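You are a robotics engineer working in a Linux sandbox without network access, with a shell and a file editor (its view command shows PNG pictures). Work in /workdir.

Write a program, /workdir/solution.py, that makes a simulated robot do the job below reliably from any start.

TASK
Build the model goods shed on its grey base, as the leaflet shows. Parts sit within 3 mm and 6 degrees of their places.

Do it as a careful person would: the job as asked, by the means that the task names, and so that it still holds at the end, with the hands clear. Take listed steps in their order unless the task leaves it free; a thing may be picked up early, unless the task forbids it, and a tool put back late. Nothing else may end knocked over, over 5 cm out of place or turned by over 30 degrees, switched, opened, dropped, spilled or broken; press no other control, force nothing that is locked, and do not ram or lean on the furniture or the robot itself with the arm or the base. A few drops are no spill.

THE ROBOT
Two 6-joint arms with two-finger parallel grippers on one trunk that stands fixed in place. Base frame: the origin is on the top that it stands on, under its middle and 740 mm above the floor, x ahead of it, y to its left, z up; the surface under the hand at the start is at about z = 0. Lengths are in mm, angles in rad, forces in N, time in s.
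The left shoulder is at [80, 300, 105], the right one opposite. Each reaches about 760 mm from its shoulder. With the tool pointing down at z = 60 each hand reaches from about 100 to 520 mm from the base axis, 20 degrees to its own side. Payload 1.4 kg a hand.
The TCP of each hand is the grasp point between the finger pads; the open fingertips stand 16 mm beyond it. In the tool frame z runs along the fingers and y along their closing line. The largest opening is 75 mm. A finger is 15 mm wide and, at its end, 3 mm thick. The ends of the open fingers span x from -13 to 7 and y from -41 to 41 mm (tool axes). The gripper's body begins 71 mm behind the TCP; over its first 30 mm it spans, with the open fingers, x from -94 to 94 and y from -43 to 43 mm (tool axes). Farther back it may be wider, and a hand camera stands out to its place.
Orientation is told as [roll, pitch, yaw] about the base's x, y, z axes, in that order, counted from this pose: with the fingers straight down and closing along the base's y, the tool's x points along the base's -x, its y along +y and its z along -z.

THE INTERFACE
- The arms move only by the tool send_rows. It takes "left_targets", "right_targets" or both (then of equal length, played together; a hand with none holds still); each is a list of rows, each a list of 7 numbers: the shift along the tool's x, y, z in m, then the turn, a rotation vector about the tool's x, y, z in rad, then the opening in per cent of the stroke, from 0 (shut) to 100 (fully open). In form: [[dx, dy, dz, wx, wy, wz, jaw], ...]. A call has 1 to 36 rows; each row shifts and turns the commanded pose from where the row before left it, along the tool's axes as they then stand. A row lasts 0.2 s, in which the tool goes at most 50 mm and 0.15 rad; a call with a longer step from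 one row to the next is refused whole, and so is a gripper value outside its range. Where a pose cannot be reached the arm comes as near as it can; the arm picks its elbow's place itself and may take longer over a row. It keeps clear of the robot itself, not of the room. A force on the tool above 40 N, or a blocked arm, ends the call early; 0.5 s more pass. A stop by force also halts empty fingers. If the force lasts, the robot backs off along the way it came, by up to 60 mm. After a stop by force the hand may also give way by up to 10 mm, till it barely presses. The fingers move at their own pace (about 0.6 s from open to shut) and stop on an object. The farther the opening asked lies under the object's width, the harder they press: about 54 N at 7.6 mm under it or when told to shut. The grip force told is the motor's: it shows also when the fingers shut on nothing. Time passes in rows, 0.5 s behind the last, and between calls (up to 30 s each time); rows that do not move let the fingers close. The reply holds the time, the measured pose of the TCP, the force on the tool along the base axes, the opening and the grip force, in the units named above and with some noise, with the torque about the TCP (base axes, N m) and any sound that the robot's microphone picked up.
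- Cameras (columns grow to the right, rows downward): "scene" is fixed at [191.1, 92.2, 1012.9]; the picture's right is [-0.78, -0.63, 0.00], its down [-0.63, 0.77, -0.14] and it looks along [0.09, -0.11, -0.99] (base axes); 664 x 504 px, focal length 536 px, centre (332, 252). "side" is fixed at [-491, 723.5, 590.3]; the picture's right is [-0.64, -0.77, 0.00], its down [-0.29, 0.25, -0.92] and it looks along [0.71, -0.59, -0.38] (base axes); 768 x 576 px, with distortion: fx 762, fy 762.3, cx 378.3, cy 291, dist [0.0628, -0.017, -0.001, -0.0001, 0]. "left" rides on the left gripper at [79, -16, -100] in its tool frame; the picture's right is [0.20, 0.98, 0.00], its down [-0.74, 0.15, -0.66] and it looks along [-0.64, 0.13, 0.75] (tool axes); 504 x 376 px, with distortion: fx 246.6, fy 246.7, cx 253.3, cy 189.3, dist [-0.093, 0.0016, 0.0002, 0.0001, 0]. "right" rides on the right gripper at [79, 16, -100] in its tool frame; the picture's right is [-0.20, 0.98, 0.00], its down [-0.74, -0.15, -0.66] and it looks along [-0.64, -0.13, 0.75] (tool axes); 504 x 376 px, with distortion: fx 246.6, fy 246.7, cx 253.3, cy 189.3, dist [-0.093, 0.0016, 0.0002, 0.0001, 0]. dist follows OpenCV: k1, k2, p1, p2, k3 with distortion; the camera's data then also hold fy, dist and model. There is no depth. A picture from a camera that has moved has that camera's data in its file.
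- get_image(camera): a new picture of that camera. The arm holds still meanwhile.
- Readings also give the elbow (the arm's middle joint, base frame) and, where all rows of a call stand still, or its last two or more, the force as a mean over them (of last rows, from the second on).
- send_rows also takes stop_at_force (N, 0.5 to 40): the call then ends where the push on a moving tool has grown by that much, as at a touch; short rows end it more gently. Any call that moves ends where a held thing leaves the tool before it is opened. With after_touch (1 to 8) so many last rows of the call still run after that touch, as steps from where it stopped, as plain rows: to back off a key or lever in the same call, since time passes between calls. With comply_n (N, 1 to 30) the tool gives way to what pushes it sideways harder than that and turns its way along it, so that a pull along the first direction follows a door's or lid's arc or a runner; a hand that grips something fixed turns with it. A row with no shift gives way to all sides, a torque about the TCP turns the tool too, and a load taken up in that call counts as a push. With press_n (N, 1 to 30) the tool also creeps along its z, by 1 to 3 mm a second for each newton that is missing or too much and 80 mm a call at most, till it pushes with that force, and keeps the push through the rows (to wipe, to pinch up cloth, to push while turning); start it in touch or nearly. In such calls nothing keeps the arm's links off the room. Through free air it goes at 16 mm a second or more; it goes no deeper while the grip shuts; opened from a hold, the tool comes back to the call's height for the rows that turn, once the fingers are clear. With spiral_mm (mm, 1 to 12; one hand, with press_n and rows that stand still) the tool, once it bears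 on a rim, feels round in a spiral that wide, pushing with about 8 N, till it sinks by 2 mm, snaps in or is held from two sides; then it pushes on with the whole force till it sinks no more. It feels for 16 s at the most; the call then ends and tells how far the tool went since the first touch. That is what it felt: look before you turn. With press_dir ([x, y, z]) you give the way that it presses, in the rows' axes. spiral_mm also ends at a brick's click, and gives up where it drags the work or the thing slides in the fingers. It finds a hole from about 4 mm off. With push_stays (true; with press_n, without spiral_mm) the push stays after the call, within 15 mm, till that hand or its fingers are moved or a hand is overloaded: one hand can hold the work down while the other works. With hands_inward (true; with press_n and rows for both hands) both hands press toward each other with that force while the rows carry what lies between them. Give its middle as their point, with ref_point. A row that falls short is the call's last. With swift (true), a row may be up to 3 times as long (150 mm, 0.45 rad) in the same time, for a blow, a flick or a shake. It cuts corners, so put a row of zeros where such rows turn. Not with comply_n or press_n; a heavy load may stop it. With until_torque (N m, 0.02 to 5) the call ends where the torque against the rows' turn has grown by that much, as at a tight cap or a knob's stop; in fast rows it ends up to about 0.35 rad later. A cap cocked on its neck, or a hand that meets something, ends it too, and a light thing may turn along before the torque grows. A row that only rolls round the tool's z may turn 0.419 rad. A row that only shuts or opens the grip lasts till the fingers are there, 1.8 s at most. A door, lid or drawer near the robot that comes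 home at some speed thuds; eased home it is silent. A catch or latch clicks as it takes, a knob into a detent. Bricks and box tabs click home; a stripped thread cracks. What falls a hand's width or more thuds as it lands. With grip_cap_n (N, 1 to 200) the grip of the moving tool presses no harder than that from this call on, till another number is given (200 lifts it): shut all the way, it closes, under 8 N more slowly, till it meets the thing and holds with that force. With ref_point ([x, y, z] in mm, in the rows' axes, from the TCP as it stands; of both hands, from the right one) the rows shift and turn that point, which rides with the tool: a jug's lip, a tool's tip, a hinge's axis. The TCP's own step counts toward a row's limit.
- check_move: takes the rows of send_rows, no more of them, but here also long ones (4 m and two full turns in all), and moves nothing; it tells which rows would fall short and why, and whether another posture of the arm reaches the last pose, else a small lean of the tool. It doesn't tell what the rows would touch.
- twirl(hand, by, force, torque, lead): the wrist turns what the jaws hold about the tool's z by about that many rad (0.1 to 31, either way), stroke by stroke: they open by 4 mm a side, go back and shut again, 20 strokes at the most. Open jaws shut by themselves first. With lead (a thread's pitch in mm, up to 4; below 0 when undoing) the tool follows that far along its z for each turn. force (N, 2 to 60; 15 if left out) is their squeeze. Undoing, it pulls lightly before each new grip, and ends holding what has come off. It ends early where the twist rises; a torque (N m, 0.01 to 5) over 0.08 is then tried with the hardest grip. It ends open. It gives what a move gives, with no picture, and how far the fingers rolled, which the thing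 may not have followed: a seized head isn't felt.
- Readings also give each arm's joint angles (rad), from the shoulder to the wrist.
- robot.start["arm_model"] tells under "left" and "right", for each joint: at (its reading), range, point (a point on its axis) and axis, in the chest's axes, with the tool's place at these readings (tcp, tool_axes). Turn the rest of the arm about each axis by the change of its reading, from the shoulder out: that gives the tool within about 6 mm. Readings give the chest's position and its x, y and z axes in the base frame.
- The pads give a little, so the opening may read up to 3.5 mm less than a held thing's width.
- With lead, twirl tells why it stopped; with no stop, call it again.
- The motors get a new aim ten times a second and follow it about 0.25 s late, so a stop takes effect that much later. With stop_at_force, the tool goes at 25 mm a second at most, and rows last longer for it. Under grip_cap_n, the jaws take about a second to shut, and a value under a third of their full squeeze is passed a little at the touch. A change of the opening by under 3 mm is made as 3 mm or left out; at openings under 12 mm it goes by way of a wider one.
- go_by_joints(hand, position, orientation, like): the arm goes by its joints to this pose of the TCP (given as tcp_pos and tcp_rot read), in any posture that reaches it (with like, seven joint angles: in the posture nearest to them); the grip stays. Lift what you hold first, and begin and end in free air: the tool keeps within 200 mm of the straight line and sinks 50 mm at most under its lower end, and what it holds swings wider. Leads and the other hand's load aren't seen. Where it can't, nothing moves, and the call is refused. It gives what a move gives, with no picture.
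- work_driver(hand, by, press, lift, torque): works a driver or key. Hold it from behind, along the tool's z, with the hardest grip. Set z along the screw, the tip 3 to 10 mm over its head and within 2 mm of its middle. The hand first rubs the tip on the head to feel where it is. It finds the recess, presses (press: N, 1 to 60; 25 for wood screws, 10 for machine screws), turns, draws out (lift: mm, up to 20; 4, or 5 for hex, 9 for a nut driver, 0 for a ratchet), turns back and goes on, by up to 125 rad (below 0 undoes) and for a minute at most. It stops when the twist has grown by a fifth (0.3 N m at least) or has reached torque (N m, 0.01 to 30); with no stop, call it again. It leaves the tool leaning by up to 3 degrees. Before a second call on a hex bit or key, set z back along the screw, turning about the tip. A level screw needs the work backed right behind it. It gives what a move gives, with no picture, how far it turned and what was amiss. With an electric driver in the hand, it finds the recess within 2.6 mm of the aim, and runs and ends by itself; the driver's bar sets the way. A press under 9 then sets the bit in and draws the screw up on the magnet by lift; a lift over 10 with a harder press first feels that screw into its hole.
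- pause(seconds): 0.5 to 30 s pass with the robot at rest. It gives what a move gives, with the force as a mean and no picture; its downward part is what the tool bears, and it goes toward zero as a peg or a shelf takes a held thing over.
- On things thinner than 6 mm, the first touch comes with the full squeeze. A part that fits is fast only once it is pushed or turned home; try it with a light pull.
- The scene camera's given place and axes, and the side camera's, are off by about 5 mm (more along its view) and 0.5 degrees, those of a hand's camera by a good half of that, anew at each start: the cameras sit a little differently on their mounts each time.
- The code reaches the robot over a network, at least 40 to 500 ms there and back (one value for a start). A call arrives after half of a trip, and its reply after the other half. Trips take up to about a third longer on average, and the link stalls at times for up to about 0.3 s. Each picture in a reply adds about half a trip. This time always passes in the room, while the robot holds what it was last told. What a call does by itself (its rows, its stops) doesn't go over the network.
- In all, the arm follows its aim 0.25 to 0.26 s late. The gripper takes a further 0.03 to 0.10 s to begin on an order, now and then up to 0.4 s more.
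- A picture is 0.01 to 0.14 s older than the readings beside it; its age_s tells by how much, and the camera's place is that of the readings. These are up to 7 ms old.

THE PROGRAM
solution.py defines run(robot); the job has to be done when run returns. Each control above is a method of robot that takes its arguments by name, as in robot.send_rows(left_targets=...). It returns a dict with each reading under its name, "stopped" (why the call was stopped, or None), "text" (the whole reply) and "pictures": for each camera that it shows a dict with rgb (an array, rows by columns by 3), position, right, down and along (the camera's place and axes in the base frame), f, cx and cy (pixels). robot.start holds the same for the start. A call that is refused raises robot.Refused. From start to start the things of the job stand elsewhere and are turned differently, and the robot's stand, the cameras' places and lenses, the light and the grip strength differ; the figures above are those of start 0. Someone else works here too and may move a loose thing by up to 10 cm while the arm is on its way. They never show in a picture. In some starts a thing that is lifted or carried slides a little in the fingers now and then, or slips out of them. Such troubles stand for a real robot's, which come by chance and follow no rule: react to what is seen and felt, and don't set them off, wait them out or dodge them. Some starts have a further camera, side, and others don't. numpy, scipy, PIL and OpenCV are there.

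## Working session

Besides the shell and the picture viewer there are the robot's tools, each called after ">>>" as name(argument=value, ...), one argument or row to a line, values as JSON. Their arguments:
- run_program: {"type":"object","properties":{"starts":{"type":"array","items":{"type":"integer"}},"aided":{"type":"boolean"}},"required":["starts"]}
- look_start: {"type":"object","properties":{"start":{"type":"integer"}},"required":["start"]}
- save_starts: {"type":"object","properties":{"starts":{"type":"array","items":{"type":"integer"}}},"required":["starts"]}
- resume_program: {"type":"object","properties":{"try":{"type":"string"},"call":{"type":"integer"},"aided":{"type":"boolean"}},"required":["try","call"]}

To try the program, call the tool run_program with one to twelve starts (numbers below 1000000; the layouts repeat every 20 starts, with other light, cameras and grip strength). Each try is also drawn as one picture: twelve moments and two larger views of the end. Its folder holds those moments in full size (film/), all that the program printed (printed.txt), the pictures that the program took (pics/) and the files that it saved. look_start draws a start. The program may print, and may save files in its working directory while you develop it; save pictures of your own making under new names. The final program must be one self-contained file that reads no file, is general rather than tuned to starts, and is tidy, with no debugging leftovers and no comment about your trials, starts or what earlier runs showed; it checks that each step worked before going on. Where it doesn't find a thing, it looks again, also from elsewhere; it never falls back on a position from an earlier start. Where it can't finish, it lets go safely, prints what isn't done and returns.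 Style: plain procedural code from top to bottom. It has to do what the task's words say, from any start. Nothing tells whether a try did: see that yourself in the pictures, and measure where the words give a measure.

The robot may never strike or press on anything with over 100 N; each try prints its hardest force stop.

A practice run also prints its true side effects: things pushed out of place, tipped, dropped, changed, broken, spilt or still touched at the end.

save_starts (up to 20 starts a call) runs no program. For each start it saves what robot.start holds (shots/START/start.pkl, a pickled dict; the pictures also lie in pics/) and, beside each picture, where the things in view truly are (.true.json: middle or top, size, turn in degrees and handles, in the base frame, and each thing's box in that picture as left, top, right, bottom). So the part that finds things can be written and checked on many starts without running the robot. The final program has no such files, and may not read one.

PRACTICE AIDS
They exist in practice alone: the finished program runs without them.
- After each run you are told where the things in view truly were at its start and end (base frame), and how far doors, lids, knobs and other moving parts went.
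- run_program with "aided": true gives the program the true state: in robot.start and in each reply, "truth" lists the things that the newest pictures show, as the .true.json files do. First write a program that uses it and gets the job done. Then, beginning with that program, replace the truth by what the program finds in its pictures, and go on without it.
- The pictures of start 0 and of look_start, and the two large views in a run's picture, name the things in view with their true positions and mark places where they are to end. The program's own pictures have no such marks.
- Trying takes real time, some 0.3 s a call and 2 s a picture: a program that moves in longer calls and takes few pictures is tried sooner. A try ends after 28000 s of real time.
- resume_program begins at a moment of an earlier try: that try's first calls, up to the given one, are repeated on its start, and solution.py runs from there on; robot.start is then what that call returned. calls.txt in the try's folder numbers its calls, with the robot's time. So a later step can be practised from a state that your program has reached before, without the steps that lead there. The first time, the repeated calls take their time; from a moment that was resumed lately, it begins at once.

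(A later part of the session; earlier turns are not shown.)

```bash
cd /workdir/dev; cat src/f_arms.py src/g_plan.py
```

```text
# ---------------------------------------------------------------- the arms

HANDS = {"left": 1, "right": -1}
ARMS = {}
FOOT = (60.0, 300.0, 105.0)
SHOULDER, UPPER_ARM, FOREARM, FOREARM_BEND, WRIST = 20.0, 264.0, 252.24, 0.2402, 74.1
DOWN = np.diag([-1.0, 1.0, -1.0, 1.0])
WRIST_TO_TCP = at(44.0, 0.0, 166.2)
LOWEST = np.array([-2.58, -1.536, 0.45, -1.536, -1.536, -2.059])
HIGHEST = np.array([2.58, 2.059, 3.054, 1.536, 1.536, 2.059])
FRICTION = np.array([0.006, 0.019, 0.017, 0.014, 0.012, 0.011])  # how far each joint trails its aim
STROKE = 75.0
ERROR_KINDS = {"zero": [0.02, 0.04, 0.04, 0.05, 0.04, 0.03],
               "sag": [1e-4, 0.008, 0.008, 0.012, 0.012, 1e-4],
               "play": [0.003, 1e-4, 1e-4, 0.001, 0.001, 0.001]}
UNMODELLED = spread(1.0, 1.0, 1.0, 0.25, 0.25, 0.25)
JITTER = spread(0.4, 0.4, 0.3, 0.08, 0.08, 0.08)


def links(q):
    """The poses of upper arm, forearm, wrist and TCP on the arm's foot, at these joint angles."""
    q = np.moveaxis(q, -1, 0)
    upper = turn("z", q[0]) @ at(x=SHOULDER) @ turn("y", q[1])
    fore = upper @ at(z=UPPER_ARM) @ turn("y", q[2] - FOREARM_BEND)
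    wrist = fore @ at(z=FOREARM) @ turn("y", q[3] + FOREARM_BEND) @ at(z=WRIST) @ turn("y", -np.pi)
    return upper, fore, wrist, wrist @ turn("x", q[4]) @ turn("z", q[5]) @ DOWN @ WRIST_TO_TCP


def joints_for(T):
    """The joint angles for these poses of the TCP on the arm's foot; nan where out of reach."""
    W = T @ inverse(WRIST_TO_TCP) @ DOWN
    heading = np.arctan2(W[..., 1, 3], W[..., 0, 3])
    M = turn("z", -heading) @ W
    pitch = np.arctan2(M[..., 0, 2], M[..., 2, 2]) + np.pi
    out, up = M[..., 0, 3] - SHOULDER - WRIST * np.sin(pitch), M[..., 2, 3] - WRIST * np.cos(pitch)
    cosine = (out ** 2 + up ** 2 - UPPER_ARM ** 2 - FOREARM ** 2) / (2 * UPPER_ARM * FOREARM)
    bend = np.arccos(np.where(np.abs(cosine) < 1, cosine, np.nan))
    shoulder = np.arctan2(out, up) - np.arctan2(FOREARM * np.sin(bend), UPPER_ARM + FOREARM * np.cos(bend))
    return np.stack([heading, shoulder, bend + FOREARM_BEND, pitch - shoulder - bend - FOREARM_BEND,
                     np.arcsin(np.clip(-M[..., 1, 2], -1, 1)), np.arctan2(M[..., 1, 0], M[..., 1, 1])], -1)


def jacobian(q):
    """The shift and turn of the TCP, in the tool's axes, for each joint's turn."""
    D = inverse(links(q)[3]) @ links(q + 1e-5 * np.eye(6))[3]
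    return np.c_[D[:, :3, 3], D[:, 2, 1], D[:, 0, 2], D[:, 1, 0]].T / 1e-5


def foot_of(hand):
    return at(FOOT[0], FOOT[1] * HANDS[hand], FOOT[2])


def joints_at(hand, T):
    """The true joint angles that bring the TCP to these poses of the map."""
    return joints_for(inverse(where(hand + " foot")) @ T @ inverse(FRAMES[hand]["T"]))


def error_sizes(q, side):
    """How strongly each kind of joint error acts: always, by the hand's lever, by the last move."""
    heights = apply(links(q + 1e-4 * np.eye(7, 6))[3], [(-30, 0, -110)])[:, 0, 2]
    return {"zero": np.ones(6), "sag": (heights[6] - heights[:6]) / 1e-4 / 300, "play": side}


def joint_errors(hand, q, side):
    """How far the joints truly are from their readings."""
    return sum(FRAMES[f"{hand} {kind}"]["errors"] * size for kind, size in error_sizes(q, side).items())


def place_arm(hand):
    """Sets the arm's frame by its readings and by what is known of their errors."""
    arm = ARMS[hand]
    arm["q"] = arm["read"] + joint_errors(hand, arm["read"], arm["side"])
    sizes, J = error_sizes(arm["read"], arm["side"]), jacobian(arm["q"])
    FRAMES[hand + " arm"].update(T=links(arm["q"])[3],
                                 gain=sum(J * size @ FRAMES[f"{hand} {kind}"]["gain"] for kind, size in sizes.items()))


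def room_in_joints(hand, q):
    """How far the joints stay inside their ranges, truly and by their readings."""
    read = q - FRAMES[hand + " zero"]["errors"]
    room = np.minimum(np.minimum(q, read - FRICTION) - LOWEST, HIGHEST - np.maximum(q, read + FRICTION))
    return np.nan_to_num(room.min(-1), nan=-1.0)


def take_joints(hand, read):
    """Takes in new joint readings; what the error model misses fades as the posture changes."""
    arm, rows = ARMS[hand], FRAMES[hand]["rows"]
    way = length(read - arm["read"])
    if way > 0.003:
        kept = np.exp(-way / 0.8)
        FRAMES[hand]["T"] = nudge(kept * offset(np.eye(4), FRAMES[hand]["T"]))
        COV[rows, :] *= kept
        COV[:, rows] *= kept
        loosen(hand, (1 - kept ** 2) * UNMODELLED + JITTER)
    arm["read"] = read
    place_arm(hand)


def read_pose(reply, hand):
    turned = Rotation.from_euler("xyz", reply[hand + "_tcp_rot"]).as_matrix()
    return pose(turned, reply[hand + "_tcp_pos"]) @ DOWN


def take_readings(reply):
    for hand, arm in ARMS.items():
        take_joints(hand, joints_for(inverse(foot_of(hand)) @ read_pose(reply, hand)))
        arm["opening"] = reply[hand + "_opening"]
        if arm["held"] and arm["opening"] < 0.7 * arm["width"] - 1.5:
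            say("NOTE dropped", arm["held"], where(arm["held"])[:3, 3], reply["stopped"])
            hang(arm["held"], None)
            FRAMES[arm["held"]].update(absent=True, sure=False)
            arm["held"] = None
        for side in (-1, 1):
            put(f"{hand} finger {side}", at(y=side * arm["opening"] / 2), spread(0, 0.3, 0, 0, 0, 0), hand, FINGERS[side])


def enter_arms(start):
    for hand in HANDS:
        T = read_pose(start, hand)
        ARMS[hand] = {"read": joints_for(inverse(foot_of(hand)) @ T), "side": np.zeros(6), "bias": np.zeros(6), "band": FRICTION,
                      "jaw": STROKE, "held": None}
        for kind, sizes in ERROR_KINDS.items():
            put(f"{hand} {kind}", np.eye(4), np.diag(np.square(sizes)))
        put(hand + " foot", foot_of(hand), spread(20, 20, 20, 0.4, 0.4, 0))
        put(hand + " arm", np.eye(4), np.zeros((6, 6)), hand + " foot")
        put(hand, np.eye(4), UNMODELLED, hand + " arm")
        put(hand + " grip", np.eye(4), np.zeros((6, 6)), hand)
        put(hand + " camera", inverse(T) @ camera_pose(start["pictures"][hand]), spread(2.2, 2.2, 2.8, 0.3, 0.3, 0.3), hand)
    take_readings(start)
    for hand in HANDS:
        settle(hand, where(hand), (6, 6, 6, 30, 30, 30))


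# ---------------------------------------------------------------- moving

def set_aim(robot, hand):
    """Makes the pose that the arm reads its commanded pose, from which the next rows count."""
    arm = ARMS[hand]
    arm["aim"] = np.clip(arm["read"], LOWEST + 0.01, HIGHEST - 0.01)
    T = foot_of(hand) @ links(arm["aim"])[3] @ DOWN
    try:
        take_readings(robot.go_by_joints(hand=hand, position=T[:3, 3].tolist(),
                                         orientation=Rotation.from_matrix(T[:3, :3]).as_euler("xyz").tolist()))
    except robot.Refused:
        pass


def send_aims(robot, hand, aims, rest, **options):
    """Plays these joint aims as rows. False if the robot ended that early."""
    arm, rows = ARMS[hand], []
    jaw = float(np.clip(arm["jaw"] / STROKE, 0, 1) * 100)
    for aim in aims:
        T = links(np.linspace(arm["aim"], aim, 9))[3]
        count = int(max(max(length(step[:3]) / 42, length(step[3:]) / 0.13) for step in map(offset, T, T[1:])) * 8) + 1
        T = links(np.linspace(arm["aim"], aim, count + 1))[3]
        rows += [[*(step * (0.001, 0.001, 0.001, 1, 1, 1)).tolist(), jaw] for step in map(offset, T, T[1:])]
        arm["aim"] = aim
    rows += [[0.0] * 6 + [jaw]] * rest
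    for first in range(0, len(rows), 36):
        reply = robot.send_rows(**{hand + "_targets": rows[first:first + 36]}, **options)
        take_readings(reply)
        if reply["stopped"] or "out of reach" in reply["text"]:
            set_aim(robot, hand)
            return False
    return True


def aims_along(hand, path):
    """The aims that lead the true joints along a path: each leads its joint by the friction."""
    arm = ARMS[hand]
    here, aim, aims = arm["q"], arm["aim"], []
    for q in path:
        moves = np.abs(q - here) > 0.0015
        side = np.where(moves, np.sign(q - here), arm["side"])
        lead = side * arm["band"] + arm["bias"] - joint_errors(hand, q - arm["q"] + arm["read"], side)
        if (side != arm["side"]).any():
            aims.append(np.where(moves, here + lead - 0.15 * side * arm["band"], aim))
        here, aim, arm["side"] = np.where(moves, q, here), np.where(moves, q + lead, aim), side
        aims.append(aim)
    return np.clip(aims, LOWEST + 0.003, HIGHEST - 0.003)


def follow(robot, hand, path, rest=3, free=True):
    """Leads the arm along a path of true joint angles; in free air, learns how far it trails."""
    arm = ARMS[hand]
    before = arm["read"]
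    done = send_aims(robot, hand, aims_along(hand, path), rest)
    if done and free and rest > 1:
        trailed = arm["aim"] - arm["read"] - arm["side"] * arm["band"] - arm["bias"]
        trailed = np.clip(trailed, -0.008, 0.008) * ((np.abs(arm["read"] - before) > 0.003) | (trailed * arm["side"] > 0))
        arm["bias"] = arm["bias"] + 0.2 * trailed
        arm["band"] = np.clip(arm["band"] + 0.12 * trailed * arm["side"], 0.4 * FRICTION, 2 * FRICTION)
    return done


def line(hand, A, B, step=12.0):
    """The joint angles along a straight line of the TCP, without its first pose."""
    way = offset(A, B)
    count = int(max(length(way[:3]) / step, length(way[3:]) / 0.08)) + 1
    return joints_at(hand, np.array([A @ nudge(way * k / count) for k in range(1, count + 1)]))


def go_straight(robot, hand, T, step=12.0, **options):
    path = line(hand, where(hand), T, step)
    return not np.isnan(path).any() and follow(robot, hand, path, **options)


def set_jaws(robot, hand, opening, **options):
    ARMS[hand]["jaw"] = opening
    return send_aims(robot, hand, [], 2, **options)


# ---------------------------------------------------------------- keeping clear

def finger_balls():
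    """Balls (x, y, z, radius) that fill the finger on the +y side, with its pad at y = 0."""
    heights, backs, thicknesses = np.array(FINGER_SECTIONS[::-1])[:, [0, 2, 4]].T
    balls = []
    for z in (13.5, 8, 1, -7, -16, -27, -40, -55, -72):
        radius = max(np.interp(z, heights, thicknesses) / 2, 2.0)
        front, back = 7.5 - radius, np.interp(z, heights, backs) + 0.7 * radius
        count = int((front - back) / max(8.0, 1.6 * radius)) + 2
        balls += [(x, radius, z, radius) for x in np.linspace(back, front, count)]
    return np.array(balls)


FINGER_BALLS = finger_balls()
BODY_BALLS = np.array([(x, y, -80, 22) for x in (-72, -44, -14) for y in (-25, 0, 25)]
                      + [(x, -6 - x / 8, -122 + x / 8, 8) for x in range(0, 70, 13)]
                      + [(-44, 0, -125, 32), (-44, 0, -166, 34), (85, -17, -109, 19)])
LINK_BALLS = [np.array(balls, float) for balls in (
    [(0, 0, z, 42) for z in (90, 150, 210, 264)],
    [(-30, 0, z, 40) for z in (40, 100, 160, 220)],
    [(0, 0, WRIST, 42), (0, 0, 35, 36), (62, 0, 18, 40)])]
FIXTURES = {}


def hand_balls(hand, openings):
    fingers = np.concatenate([FINGER_BALLS + (0, opening / 2, 0, 0) for opening in openings])
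    return np.concatenate([fingers, fingers * (1, -1, 1, 1), BODY_BALLS * (1, HANDS[hand], 1, 1)])


def moved_hull(planes, T):
    normals = planes[:, :3] @ T[:3, :3].T
    return np.c_[normals, planes[:, 3] - normals @ T[:3, 3]]


def hulls_of(names):
    return [moved_hull(planes, where(name)) for name in names for planes in FRAMES[name]["form"]["hulls"]]


def obstacles(hand, skip=()):
    """The planes of the convex hulls that this arm must keep clear of, apart from these things."""
    fixed = [hull for name, hulls in FIXTURES.items() if name != hand for hull in hulls]
    return fixed + hulls_of([name for name in scenery() if name not in skip])


def gaps(centres, radii, hulls):
    """For each set of balls, the least gap to these hulls."""
    points = centres.reshape(-1, 3).T.astype(np.float32)
    least = np.full(points.shape[1], 1e3, np.float32)
    for planes in hulls:
        planes = planes.astype(np.float32)
        least = np.minimum(least, (planes[:, :3] @ points + planes[:, 3:]).max(0))
    return (least.reshape(centres.shape[:-1]) - radii).min(-1, initial=1e3)


def arm_balls(hand, q, balls):
    """The centres, at each of these joint angles, and the radii of these balls on the tool and of those on the links."""
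    *arm, tool = [where(hand + " foot") @ T for T in links(q)]
    centres = [apply(T, some[:, :3]) for T, some in zip([tool @ FRAMES[hand]["T"], *arm], [balls, *LINK_BALLS])]
    return np.concatenate(centres, -2), np.concatenate([balls, *LINK_BALLS])[:, 3]


def clearance(hand, q, openings, hulls, load=None):
    """The least gap, at each of these joint angles, between the room and the arm with its load,
    which is given as points in the tool's axes."""
    balls = hand_balls(hand, openings)
    if load is not None:
        balls = np.concatenate([np.c_[load, np.zeros(len(load))], balls])
    centres, radii = arm_balls(hand, q, balls)
    body = slice(len(balls) - len(BODY_BALLS), len(balls))
    upper_arm = centres[..., None, len(balls):len(balls) + 4, :]
    own = (length(centres[..., body, None, :] - upper_arm).min(-1) - radii[body]).min(-1) - 50
    beyond_shoulder = np.arange(len(radii)) != len(balls)
    return np.minimum(own, gaps(centres[..., beyond_shoulder, :], radii[beyond_shoulder], hulls))


def load_of(hand):
    name = ARMS[hand]["held"]
    return apply(where(name, hand), FRAMES[name]["form"]["outline"]) if name else None


def route(hand, goal):
    """Joint angles to pass on the way to the goal, high enough to clear the room; None if none do."""
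    start, hulls, load = ARMS[hand]["q"], obstacles(hand), load_of(hand)
    openings = [max(ARMS[hand]["opening"], ARMS[hand]["jaw"])]
    ends = clearance(hand, np.array([start, goal]), openings, hulls, load)
    raised = [(a, b) for a in (0, 0.12, 0.25, 0.45) for b in (0, 0.12, 0.25, 0.45)]
    vias = np.array([start, goal]) - np.array(raised)[..., None] * (0, 1, 0, 0, 0, 0)
    best = None
    for _ in range(6):
        corners = np.concatenate([np.tile(start, (len(vias), 1, 1)), vias, np.tile(goal, (len(vias), 1, 1))], 1)
        q = np.concatenate([np.linspace(corners[:, k], corners[:, k + 1], count, axis=1) for k, count in enumerate((8, 30, 8))], 1)
        way = np.cumsum(length(np.diff(q, axis=1, prepend=q[:, :1]) * (1, 1, 1, 0.6, 0.6, 0.3)), 1) * 330
        wanted = np.minimum(ends[0] + 0.25 * way, ends[1] + 0.25 * (way[:, -1:] - way)) - 2
        lack = (np.minimum(wanted, 25.0) - clearance(hand, q, openings, hulls, load)).max(1)
        cost = way[:, -1] + 60 * np.maximum(lack, 0) + 1e4 * (room_in_joints(hand, vias).min(1) < -0.03)
        k = cost.argmin()
        if best is None or cost[k] < best[0]:
            best = cost[k], lack[k], vias[k]
        if best[1] <= 1:
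            break
        vias = best[2] + RANDOM.normal(size=(24, 2, 6)) * (0.12, 0.15, 0.2, 0.2, 0.1, 0.2) * RANDOM.uniform(0.2, 1.5, (24, 1, 1))
    return [*best[2], goal] if best[1] < 8 else None


def pass_through(robot, hand, goal):
    """Brings the arm to these joint angles, clear of the room; a move that ends early is planned anew."""
    for _ in range(3):
        path = None if np.isnan(goal).any() else route(hand, goal)
        if path is not None and follow(robot, hand, np.repeat(path, (2, 2, 1), axis=0)):
            return True
    return False


def park(robot, hand, heading=2.3):
    """Raises the arm and swings it out by this angle to its side, where it is out of the way."""
    parked = np.array([heading * HANDS[hand], -0.1, 1.4, 1.3, 0.0, 0.0])
    return np.abs(ARMS[hand]["q"] - parked).max() < 0.2 or pass_through(robot, hand, parked)


def travel(robot, hand, goal):
    return all(park(robot, other) for other in HANDS if other != hand) and pass_through(robot, hand, goal)


def enter_fixtures(scene_camera):
    """The table, the arms' columns and the trunk with the pole that leans toward the fixed camera."""
    FIXTURES["table"] = [np.array([[0, 0, 1.0, 0]])]
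    FIXTURES["trunk"] = [drum(52, (0, 110), "lead", sides=10)["planes"],
                         solid([(x + k * scene_camera[0], y + k * scene_camera[1], k * scene_camera[2])
                                for x in (-45, 45) for y in (-45, 45) for k in (0, 0.6)], "lead")["planes"]]
    FIXTURES["columns"] = [moved_hull(part["planes"], at(FOOT[0], FOOT[1] * side)) for side in HANDS.values()
                           for part in (drum(55, (0, 140), "lead", sides=10), block(70, 204, (0, 8), "lead"))]
    for hand in HANDS:
        FIXTURES[hand] = [moved_hull(drum(75, (0, 430), "lead", sides=10)["planes"], at(*foot_of(hand)[:2, 3]))]
```

```bash
cd /workdir/dev; cat src/h_find.py src/h_gone.py src/h_look.py
```

```text
# ---------------------------------------------------------------- finding things

WORK_AREA = np.array([(0.0, -760.0), (660.0, 760.0)])
COLOUR_DOUBT = np.array([0.7, 0.28, 0.28], np.float32)


def mismatch(tones, wanted):
    """From 0 to about 2: how unlike these tones are."""
    return 0.5 * np.log1p(np.square((tones - wanted) / COLOUR_DOUBT).sum(-1))


def pixel_grid(low, high, stride):
    """The middles of the squares of stride by stride pixels, from the low square up to the high one."""
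    return (np.stack(np.meshgrid(np.arange(low[0], high[0]), np.arange(low[1], high[1])), -1) + 0.5) * stride - 0.5


def exposed(colours, gain):
    """The tones that usual colours get in a picture with this gain for red, green and blue."""
    return tone(np.minimum((colours + 25.0) * gain - 25, 255)).astype(np.float32)


def colour_gain(rgb, choices):
    """The gain under which most pixels show their colour of one of the choices, and each choice shows."""
    def worth(gain):
        return sum(np.exp(-4 * mismatch(tone(rgb), exposed(colours, gain))).sum() ** 0.5 for colours in choices)

    best = max(np.concatenate([((rgb + 25) / (colours + 25))[::len(rgb) // 40 + 1] for colours in choices]), key=worth)
    for size in (0.06, 0.03):
        best = max([best, *best * np.exp(RANDOM.normal(0, size, (25, 1)) + RANDOM.normal(0, size / 4, (25, 3)))], key=worth)
    return best


def compare(view, names, stride):
    """The picture's tones, how badly these things explain them, how high those stand there, and the colour gain."""
    C, size = where(view["camera"]), view["size"] // stride
    directions = rays(view, pixel_grid((0, 0), size, stride).reshape(-1, 2))
    depth, _, colours, _ = cast(C, directions, names)
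    points = apply(C, directions * depth[:, None])
    rgb = cv2.resize(view["rgb"][:size[1] * stride, :size[0] * stride], size, interpolation=cv2.INTER_AREA)
    inside = np.flatnonzero(((points[:, :2] > WORK_AREA[0]) & (points[:, :2] < WORK_AREA[1])).all(1))
    some = RANDOM.choice(inside, 3000) if len(inside) else np.arange(len(points))
    choices = [colours[some]] if "mat" in names else [colours[some], np.array(PAINTS["mat"][0])]
    gain = colour_gain(rgb.reshape(-1, 3)[some], choices)
    tones = tone(rgb)
    return (tones, mismatch(tones, exposed(colours, gain).reshape(tones.shape)), points[:, 2].reshape(tones.shape[:2])), gain


def slide(view, name, compared, gain, stride, reach):
    """Slides the likeness of a thing over the picture by up to so many squares.

    Returns how much better, up to 1, it explains the picture at its best, and the shift on the table to there.
    """
    C, names = where(view["camera"]), family(name)
    outline = np.concatenate([apply(where(other), FRAMES[other]["form"]["outline"]) for other in names])
    pixels = np.clip(project(view, apply(inverse(C), outline)), -0.2 * view["size"], 1.2 * view["size"]) / stride
    low, high = pixels.min(0).astype(int) - 5, pixels.max(0).astype(int) + 7
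    grid = pixel_grid(low, high, stride)
    _, owner, colour, _ = cast(C, rays(view, grid.reshape(-1, 2)), names)
    inside = (owner >= 0).reshape(grid.shape[:2]).astype(np.float32)
    rim = cv2.dilate(inside, np.ones((11, 11))) - cv2.dilate(inside, np.ones((5, 5)))
    rows, columns = [np.arange(low[k] - reach, high[k] + reach) for k in (1, 0)]
    tones, miss, height = [image[np.ix_(rows.clip(0, len(image) - 1), columns.clip(0, image.shape[1] - 1))] for image in compared]
    shown = (height < outline[:, 2].max()) * np.outer(rows == rows.clip(0, len(compared[1]) - 1), columns == columns.clip(0, compared[1].shape[1] - 1))
    score = -(name != "leaflet") * 0.7 * cv2.matchTemplate(miss * shown, rim, cv2.TM_CCORR) / rim.sum()
    _, firsts, shade = np.unique(colour @ (1, 512, 512 ** 2) * (owner >= 0), return_index=True, return_inverse=True)
    for k in range(1, len(firsts)):
        better = (miss - mismatch(tones, exposed(colour[firsts[k]], gain))) * shown
        score += cv2.matchTemplate(better, (shade == k).reshape(inside.shape).astype(np.float32), cv2.TM_CCORR) / inside.sum()
    _, best, _, spot = cv2.minMaxLoc(score)
    middle = outline.mean(0)
    way = C[:3, :3] @ rays(view, project(view, apply(inverse(C), [middle]))[0] + (np.array(spot) - reach) * stride)
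    return best, C[:3, 3] + way * (middle[2] - C[2, 3]) / way[2] - middle


def candidates(view, name, span, area):
    """The poses, with scores and the best first, in which the picture may show a thing that stands
    upright within this area, turned by up to this angle either way."""
    frame, C, kept = FRAMES[name], where(view["camera"]), FRAMES[name]["T"]
    size = (frame["form"]["high"] - frame["form"]["low"])[:2]
    pixel = C[2, 3] / view["focal"][0]
    stride, cell = int(np.sqrt(size.prod()) / pixel / 35) + 1, 0.09 * C[2, 3] + 0.1 * size.max()
    others = [other for other in things() if other not in family(name)]
    compared, gain = compare(view, others, stride)
    taken = hulls_of(set(others) - {"mat"}) + FIXTURES["trunk"] + FIXTURES["columns"]
    cells = np.stack(np.meshgrid(*[np.linspace(a, b, int((b - a) / cell) * 2 + 3)[1::2] for a, b in area.T], 0), -1).reshape(-1, 3)
    seen = apply(inverse(C), cells)
    cells = cells[(seen[:, 2] > 0.5 * length(seen)) & (np.abs(project(view, seen) / view["size"] - 0.5) < 0.56).all(1)]

    def attempt(T, reach):
        frame["T"] = T
        score, shift = slide(view, name, compared, gain, stride, int(reach / pixel / stride) + 1)
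        T = at(*shift) @ T
        free = score > 0 and (T[:2, 3] > area[0]).all() and (T[:2, 3] < area[1]).all() and gaps(apply(T, [frame["form"]["outline"].mean(0)]), 0, taken) > 0
        return score if free else -1.0, T

    step = 30 * DEG * min(1.0, (size.min() / size.max()) ** 0.5 * 1.2)
    yaws = np.linspace(-span, span, 2 * int(2 * span / step) + 3)[1::2]
    found = [max((attempt(at(*middle, yaw), 0.75 * cell) for yaw in yaws), key=first) for middle in cells]
    found = sorted(found, key=first, reverse=True)[:4]
    for turned in (0.33 * step, 0.11 * step):
        found = [max((attempt(pose(rotation((0, 0, k * turned)) @ T[:3, :3], T[:3, 3]), 0.15 * cell) for k in (-1, 0, 1)), key=first)
                 for _, T in found]
    frame["T"] = kept
    return sorted(found, key=first, reverse=True)


def first(pair):
    return pair[0]


# ---------------------------------------------------------------- finding a thing that has been moved or has fallen

CUBE_TURNS = pose(Rotation.create_group("O").as_matrix())
GRID = 2.0


def clue(view, name):
    """Adds to a picture how much better than the map each paint of a missing thing explains each spot of it."""
    stride = 1 if view["camera"] == "scene camera" else 2
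    (tones, miss, height), gain = compare(view, [other for other in things() if name not in lineage(other)], stride)
    miss, better = cv2.erode(miss, np.ones((3, 3))), np.zeros((len(PAINTS), *miss.shape), np.float32)
    for paint in np.unique(skin_of(name)[:, 6]).astype(int):
        better[paint, 1:-1, 1:-1] = (miss - mismatch(tones, exposed(PAINT_COLOURS[paint, :, None, None], gain)).min(0))[1:-1, 1:-1]
    return {**view, "pose": where(view["camera"]), "stride": stride, "better": better, "height": height}


def skin_of(name):
    """Points on a thing and all that is on it, in its own axes, with their normals and paints."""
    skins = [(where(other, name), frame["form"]["skin"]) for other, frame in FRAMES.items() if frame["form"] and name in lineage(other)]
    return np.concatenate([np.c_[apply(T, skin[:, :3]), skin[:, 3:6] @ T[:3, :3].T, skin[:, 6]] for T, skin in skins])


def support_for(view, points, paints):
    """How strongly a clue speaks for these paints at these points; 0 where they are hidden."""
    pixels = (project(view, apply(inverse(view["pose"]), points)) + 0.5) / view["stride"]
    columns, rows = np.moveaxis(np.clip(pixels, 0, np.array(view["height"].shape[::-1]) - 1).astype(int), -1, 0)
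    return view["better"][paints, rows, columns] * (view["height"][rows, columns] < points[..., 2] + 3)


def relief(name, area):
    """The points of a grid over this area, at the height of what stands there besides this thing."""
    grid = np.stack(np.meshgrid(*[np.arange(low, high, GRID) for low, high in area.T], indexing="ij"), -1)
    directions = np.c_[grid.reshape(-1, 2) / 1e5, np.full(grid.size // 2, -1.0)]
    depth = cast(at(z=1e5), directions, [other for other in scenery() if name not in lineage(other)])[0]
    return np.dstack([grid, cv2.erode((1e5 - depth).reshape(grid.shape[:2]), np.ones((3, 3)))])


def resting_poses(clues, name, area, last):
    """The few poses, with scores and the best first, in which a thing lies in this area so that it explains
    the clues. It is likelier to be near the place where it was last."""
    ground, skin = relief(name, area), RANDOM.permutation(skin_of(name))[:300]
    middle, size = skin[:, :3].mean(0), length(np.ptp(skin[:, :3], axis=0))
    leaning = np.array([1.0, 1.0, 0.0]) * (name in STEPS)
    turns = CUBE_TURNS[(CUBE_TURNS[:, 2, 2] > 0.5) | (name in STEPS)]

    def nearness(points):
        return 1 / (1 + (length(points[..., :2] - last[:2]) / 250) ** 2)

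    def lay(poses, count):
        """Lets poses of the thing's middle down onto the ground, and scores them by so many points."""
        points = apply(poses, skin[:count, :3] - middle)
        cells = np.clip((points[..., :2] - area[0]) / GRID + 0.5, 0, np.array(ground.shape[:2]) - 1).astype(int)
        lift = (ground[cells[..., 0], cells[..., 1], 2] - points[..., 2]).max(-1)
        points[..., 2] += lift[..., None]
        poses[..., 2, 3] += lift
        normals, total = skin[:count, 3:6] @ np.swapaxes(poses[..., :3, :3], -1, -2), 0
        for view in clues:
            facing = np.maximum((normals * unit(view["pose"][:3, 3] - points)).sum(-1), 0)
            total += 4 * (facing * support_for(view, points, skin[:count, 6].astype(int))).mean(-1)
        return total * nearness(poses[..., :3, 3])

    def shaken(poses, shift, angle):
        sizes = RANDOM.random((len(poses), 1)) * (RANDOM.random((len(poses), 5)) < 0.6)
        turned = Rotation.from_rotvec(RANDOM.normal(0, angle, (len(poses), 3)) * sizes[:, 2:] * (leaning + (0, 0, 1))).as_matrix()
        return pose(turned @ poses[:, :3, :3], poses[:, :3, 3] + np.c_[RANDOM.normal(0, shift, (len(poses), 2)) * sizes[:, :2], 0 * sizes[:, 0]])

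    def climb(poses, widths, count):
        for width in widths:
            tries = shaken(np.repeat(poses, 24, axis=0), width * size / 8, width * 0.5).reshape(-1, 24, 4, 4)
            tries[:, 0] = poses
            scores = lay(tries, count)
            poses = tries[np.arange(len(tries)), scores.argmax(1)]
        order = np.argsort(-scores.max(1))
        return poses[order], scores.max(1)[order]

    spots = (ground + (0, 0, 5)).reshape(-1, 3)
    heat = sum(support_for(view, spots, np.unique(skin[:, 6:], axis=0).astype(int)).max(0) for view in clues)
    heat = (cv2.GaussianBlur(np.maximum(heat, 1e-3).reshape(ground.shape[:2]), (0, 0), size / 8 / GRID).ravel() * nearness(spots)) ** 4
    spots = RANDOM.choice(spots, 8000, p=heat / heat.sum())
    poses = shaken(at(*spots.T, RANDOM.uniform(-np.pi, np.pi, len(spots))) @ RANDOM.choice(turns, len(spots)), size / 8, 0.4)
    poses, _ = climb(poses[np.argsort(-lay(poses, 80))[:60]], (1, 1, 1, 0.7, 0.7, 0.5, 0.5), 120)
    poses, scores = climb(np.concatenate([poses[:8], poses[0] @ turns]), (0.7, 0.7, 0.5, 0.5, 0.35, 0.35, 0.2, 0.2, 0.1, 0.1), 300)
    found = []
    for score, T in zip(scores, poses @ at(*-middle)):
        if all(np.trace((inverse(other) @ T @ symmetries(name)).T).max() < 3.5 for _, other in found):
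            found.append((score, T))
    return found[:4]


# ---------------------------------------------------------------- looking

# How far each loose thing must be turned each way to show all its looks, in degrees.
YAW_SPANS = {"base": 180, "roof": 180, "beam": 90, "chimney": 45, "barrel": 0, "vent": 90, "pot": 0,
             "post rack": 90, "wall rack": 180, "mat": 5, "leaflet": 10}
TWINS = {"base": 180, "roof": 180, "vent": 90}  # turned by this, they look much the same from afar
ROUGHLY, TUMBLED = spread(6, 6, 0.3, 0.05, 0.05, 4), spread(2.5, 2.5, 2.5, 5, 5, 5)
CREEP, SLID = spread(0.15, 0.02, 0.3, 0.05, 0.2, 0.05), spread(1.5, 0, 2.5, 0, 5, 0)
LENSES = {}


def picture(robot, camera):
    return make_view(camera + " camera", robot.get_image(camera=camera)["pictures"][camera])


def share_of(shown, names):
    """The share of the edges of these things that a fit has found; 0 if hardly any are in view."""
    counts, shares = np.array([shown.get(name, (0, 0)) for name in names], float).reshape(-1, 2).T
    return counts @ shares / counts.sum() if counts.sum() >= 14 else 0.0


def confirm(view, names):
    """Fits these things to the picture and keeps the fit if their edges show. Things that
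    spoil it are left out and count as unsure from then on. Returns the things that show."""
    before = remember()
    shown = fit(view, names) if names else {}
    missed = [name for name, (count, share) in shown.items() if count >= 40 and share < 0.2]
    rest = [name for name in names if name not in missed]
    if missed and share_of(shown, rest) > 0.4:
        recall(before)
        shown = fit(view, rest)
    if share_of(shown, rest) <= 0.4:
        recall(before)
        return []
    for name in missed:
        FRAMES[name]["sure"] = False
    return [name for name in rest if share_of(shown, [name]) > 0.4]


def spot(view, name, cov, enough):
    """Seeks a thing, with all that is on it, round its mapped pose and that of its twin. True if enough of its edges show."""
    before, results = remember(), []
    for twin in {0, TWINS.get(name, 0)}:
        FRAMES[name]["T"] = FRAMES[name]["T"] @ turn("z", twin * DEG)
        loosen(name, cov)
        fit(view, family(name))
        results.append((share_of(fit(view, family(name)), family(name)), remember()))
        recall(before)
    share, best = max(results, key=first)
    say("  share", name, round(share, 2))
    if share > enough:
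        recall(best)
        for other in family(name):
            FRAMES[other]["sure"] = True
    return share > enough


def check_grip(view, hand):
    """Fits the held part where it has been in the fingers or, if that is clearly better, where it may have slid to."""
    held, grip, before = ARMS[hand]["held"], hand + " grip", remember()
    results = [(0.3, before)]
    for slid in (0, 3, 7, 11, 15):
        FRAMES[grip]["T"] = FRAMES[grip]["T"] @ at(*where(grip)[2, :3] * -slid)
        loosen(grip, SLID if slid else CREEP)
        fit(view, [held])
        results.append((agreement(view, held) - (slid > 0 and max(0.05, 0.22 * (1 - results[1][0]))), remember()))
        recall(before)
    recall(max(results, key=first)[1])
    say("  NOTE slid" if max(results, key=first)[0] > max(results[1][0], 0.3) else "  grip shares", np.array([r[0] for r in results[1:]]), six(offset(before[1][grip]["T"], FRAMES[grip]["T"])))


def look(robot, hand, name=None, may_hide=False):
    """Takes a picture and corrects the map by it. True unless it fails to show this thing where it is mapped."""
    view, held = picture(robot, hand), ARMS[hand]["held"]
    if held:
        check_grip(view, hand)
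    shown = confirm(view, [other for other in scenery() if FRAMES[other]["sure"]])
    if not name or FRAMES[name]["sure"] and set(shown) & set(family(name)):
        return True
    if may_hide and len(expected_edges(view, family(name))["index"]) < 40:
        return True
    FRAMES[name]["sure"] = False
    if FRAMES[name]["parent"] or held or lean_of(where(name)) > 4 * DEG:
        return spot(view, name, 0.05 * ROUGHLY if FRAMES[name]["parent"] or held else 0.2 * TUMBLED, 0.45)
    return spot(view, name, ROUGHLY, 0.65)


def viewpoint(points, names, earlier):
    """A hand and joint angles from which its camera has these points, and many edges of these things,
    in view, from another side than in these earlier camera poses."""
    middle, size = points.mean(0), length(np.ptp(points, axis=0))
    count, best = 600, []
    for hand in HANDS:
        tilt, aside = RANDOM.normal(-5, 15, count) * DEG, RANDOM.normal(0, 8, count) * DEG
        farther = 1 + 0.8 * RANDOM.random(count) ** 2
        T = turn("z", RANDOM.uniform(-np.pi, np.pi, count)) @ turn("x", aside) @ turn("y", tilt) @ DOWN
        sight = unit(RANDOM.normal((0, -0.33, 1), (0.12, 0.06, 0), (count, 3))) * ((150 + 0.35 * size) * farther)[:, None]
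        T[:, :3, 3] = middle - apply(T @ FRAMES[hand + " camera"]["T"], sight[:, None])[:, 0]
        q = joints_at(hand, T)
        usable = np.flatnonzero(room_in_joints(hand, q) > 0.05)
        if not len(usable):
            continue
        margin = 15 + 2 * min(doubt(hand)[2], 12)
        usable = usable[clearance(hand, q[usable], [STROKE], obstacles(hand), load_of(hand)) > margin]
        cost = 3 * farther + np.abs(tilt) + np.abs(aside) + 0.15 * length(np.nan_to_num(q) - ARMS[hand]["q"])
        for C in earlier:
            sides = unit((T @ FRAMES[hand + " camera"]["T"])[:, :3, 3] - middle)
            cost += 3 * np.exp(-np.square(length(sides - unit(C[:3, 3] - middle)) / 0.7))
        for k in usable[np.argsort(cost[usable])[:12]]:
            put("lookout", T[k] @ FRAMES[hand + " camera"]["T"], np.zeros((6, 6)))
            edges = len(expected_edges({**LENSES[hand], "camera": "lookout"}, names)["index"]) if names else 0
            best.append((cost[k] - 2.5 * np.log(edges + 5), hand, q[k]))
    return min(best, key=first)[1:] if best else None


def face(robot, name, earlier, margin=0.0):
    """Brings a hand's camera before a thing, with this margin round it. Returns the hand, or None."""
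    points = apply(where(name), FRAMES[name]["form"]["outline"])
    chosen = viewpoint(np.concatenate([points - (margin, margin, 0), points + (margin, margin, 0)]), family(name), earlier)
    if chosen:
        ARMS[chosen[0]]["jaw"] = STROKE
    return chosen[0] if chosen and travel(robot, *chosen) else None


def inspect(robot, name):
    """Looks at a thing from near by, and if need be from elsewhere. True if it is where it is mapped."""
    earlier = []
    for _ in range(2):
        hand = face(robot, name, earlier)
        if hand and look(robot, hand, name):
            return True
        earlier += [where(hand + " camera")] if hand else []
    return False


def seek(view, name, area):
    """Maps an upright thing where the fixed camera's picture shows it best, if it does."""
    put(name, at(*area.mean(0)), ROUGHLY, None, FORMS[kind_of(name)])
    score, T = candidates(view, name, YAW_SPANS[name] * DEG, area)[0]
    FRAMES[name].update({"T": T} if score > 0 else {"absent": True})
    return score > 0


def round_the_mat():
    return np.clip(where("mat")[:2, 3] + [(-500, -400), (300, 400)], *WORK_AREA)


def fixed_view(robot, heading):
    for hand in HANDS:
        park(robot, hand, heading)
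    return picture(robot, "scene")


def overview(robot, ahead=None):
    """The fixed camera's picture with the arms parked. What they hide is filled in from a picture with the arms ahead."""
    ahead, view = ahead or fixed_view(robot, 0.0), fixed_view(robot, 2.3)
    hidden = np.zeros(view["rgb"].shape[:2], np.uint8)
    for hand, arm in ARMS.items():
        centres, radii = arm_balls(hand, arm["q"], hand_balls(hand, [STROKE]))
        seen = apply(inverse(where(view["camera"])), centres)
        for pixel, radius in zip(project(view, seen), (radii + 15) * view["focal"][0] / seen[:, 2]):
            cv2.circle(hidden, pixel.astype(int).tolist(), int(radius), 1, -1)
    return {**view, "rgb": np.where(hidden[..., None], ahead["rgb"], view["rgb"])}


def judge(views, name, poses):
    """Fits a thing to these pictures from each of these poses and keeps the best fit, if it shows well in two of them."""
    before, results = remember(), [(0.0, None)]
    for T in poses:
        put(name, T, TUMBLED if name in STEPS else ROUGHLY)
        shares = [share_of(fit(view, family(name)), family(name)) for view in 2 * views][len(views):]
        say("  judged", T[:3, 3], T[:3, 2], np.array(shares), np.array([agreement(view, name) for view in views]))
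        if sorted(shares)[-2] > 0.55:
            results.append((sum(agreement(view, name) for view in views), remember()))
        recall(before)
    if len(results) > 1:
        recall(max(results, key=first)[1])
        FRAMES[name]["sure"] = True
    return len(results) > 1


def locate(robot, name):
    """Makes sure where a thing is. If it is not where it is mapped, looks again and again, from
    other sides, at the place where the pictures so far make it likeliest to be."""
    if not FRAMES[name]["absent"] and inspect(robot, name):
        return True
    last, area, views = where(name), round_the_mat(), []
    put(name, last, TUMBLED)
    FRAMES[name]["absent"] = True
    clues = [clue(overview(robot), name)]
    for count in range(9):
        found = resting_poses(clues, name, area, last[:3, 3])
        say("  found", name, [(round(float(score), 2), T[:3, 3].round(), T[:3, 2]) for score, T in found])
        FRAMES[name].update(T=found[0][1], absent=False)
        if len(views) > 1 and judge(views[-3:], name, [T for score, T in found if score > 0.6 * found[0][0]] + [last]):
            return True
        if found[0][0] < 0.15:
            FRAMES[name]["T"] = at(*np.clip(last[:2, 3] + RANDOM.normal(0, 25 * count, 2), *area))
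        hand = face(robot, name, [view["pose"] for view in clues[1:]], 0 if views and found[0][0] > 0.5 else 50)
        FRAMES[name]["absent"] = True
        if hand:
            view = picture(robot, hand)
            confirm(view, [other for other in scenery() if FRAMES[other]["sure"]])
            clues.append(clue(view, name))
            views.append({**view, "camera": f"lookout {len(views) % 3}"})
            put(views[-1]["camera"], np.eye(4), np.zeros((6, 6)), view["camera"])
            hang(views[-1]["camera"], None)
    return False


def enter_kit():
    """The mat with the two racks on it, and the parts that stand in those."""
    put("mat", np.eye(4), ROUGHLY, None, FORMS["mat"])
    for rack, place in (("post rack", at(-98, -225)), ("wall rack", at(-53, 225))):
        put(rack, place, spread(2, 2, 0.3, 0.05, 0.05, 0.7), "mat", FORMS[rack])
    for name, (rack, place) in RACKED.items():
        put(name, place, spread(0.4, 0.4, 0.1, 0.3, 0.2, 0.6), rack, FORMS[kind_of(name)])


def beside_the_mat():
    """Hulls for other people's work on either side of the mat: low things, tall things and leaflets."""
    parts = [(360, block(340, 800, (0, 35), "lead")), (405, block(340, 800, (0, 110), "lead")),
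             (450, plate([(155, 0), (310, 270), (410, 0)], 800, "lead"))]
    return [moved_hull(part["planes"], where("mat") @ at(y=side * (gap + 400))) for gap, part in parts for side in (-1, 1)]


def survey(robot):
    """Maps the work area from the fixed camera; returns whether the kit is there."""
    pictures = robot.start["pictures"]
    enter_arms(robot.start)
    enter_fixtures(pictures["scene"]["position"])
    put("scene camera", camera_pose(pictures["scene"]), np.zeros((6, 6)))
    FIXTURES["unknown"] = [box((150, 900), (-900, 900), (0, 100), "lead")["planes"]]
    for hand in HANDS:
        LENSES[hand] = make_view(hand + " camera", pictures[hand])
        confirm(LENSES[hand], [f"{hand} finger {side}" for side in FINGERS])
        set_aim(robot, hand)
    view = overview(robot, make_view("scene camera", pictures["scene"]))
    enter_kit()
    if not seek(view, "mat", WORK_AREA + [(200, 300), (-200, -300)]):
        return False
    seek(view, "leaflet", where("mat")[:2, 3] + [(60, -150), (220, 150)])
    FIXTURES["unknown"] = beside_the_mat()
    for name in LOOSE:
        seek(view, name, round_the_mat())
    return True
```

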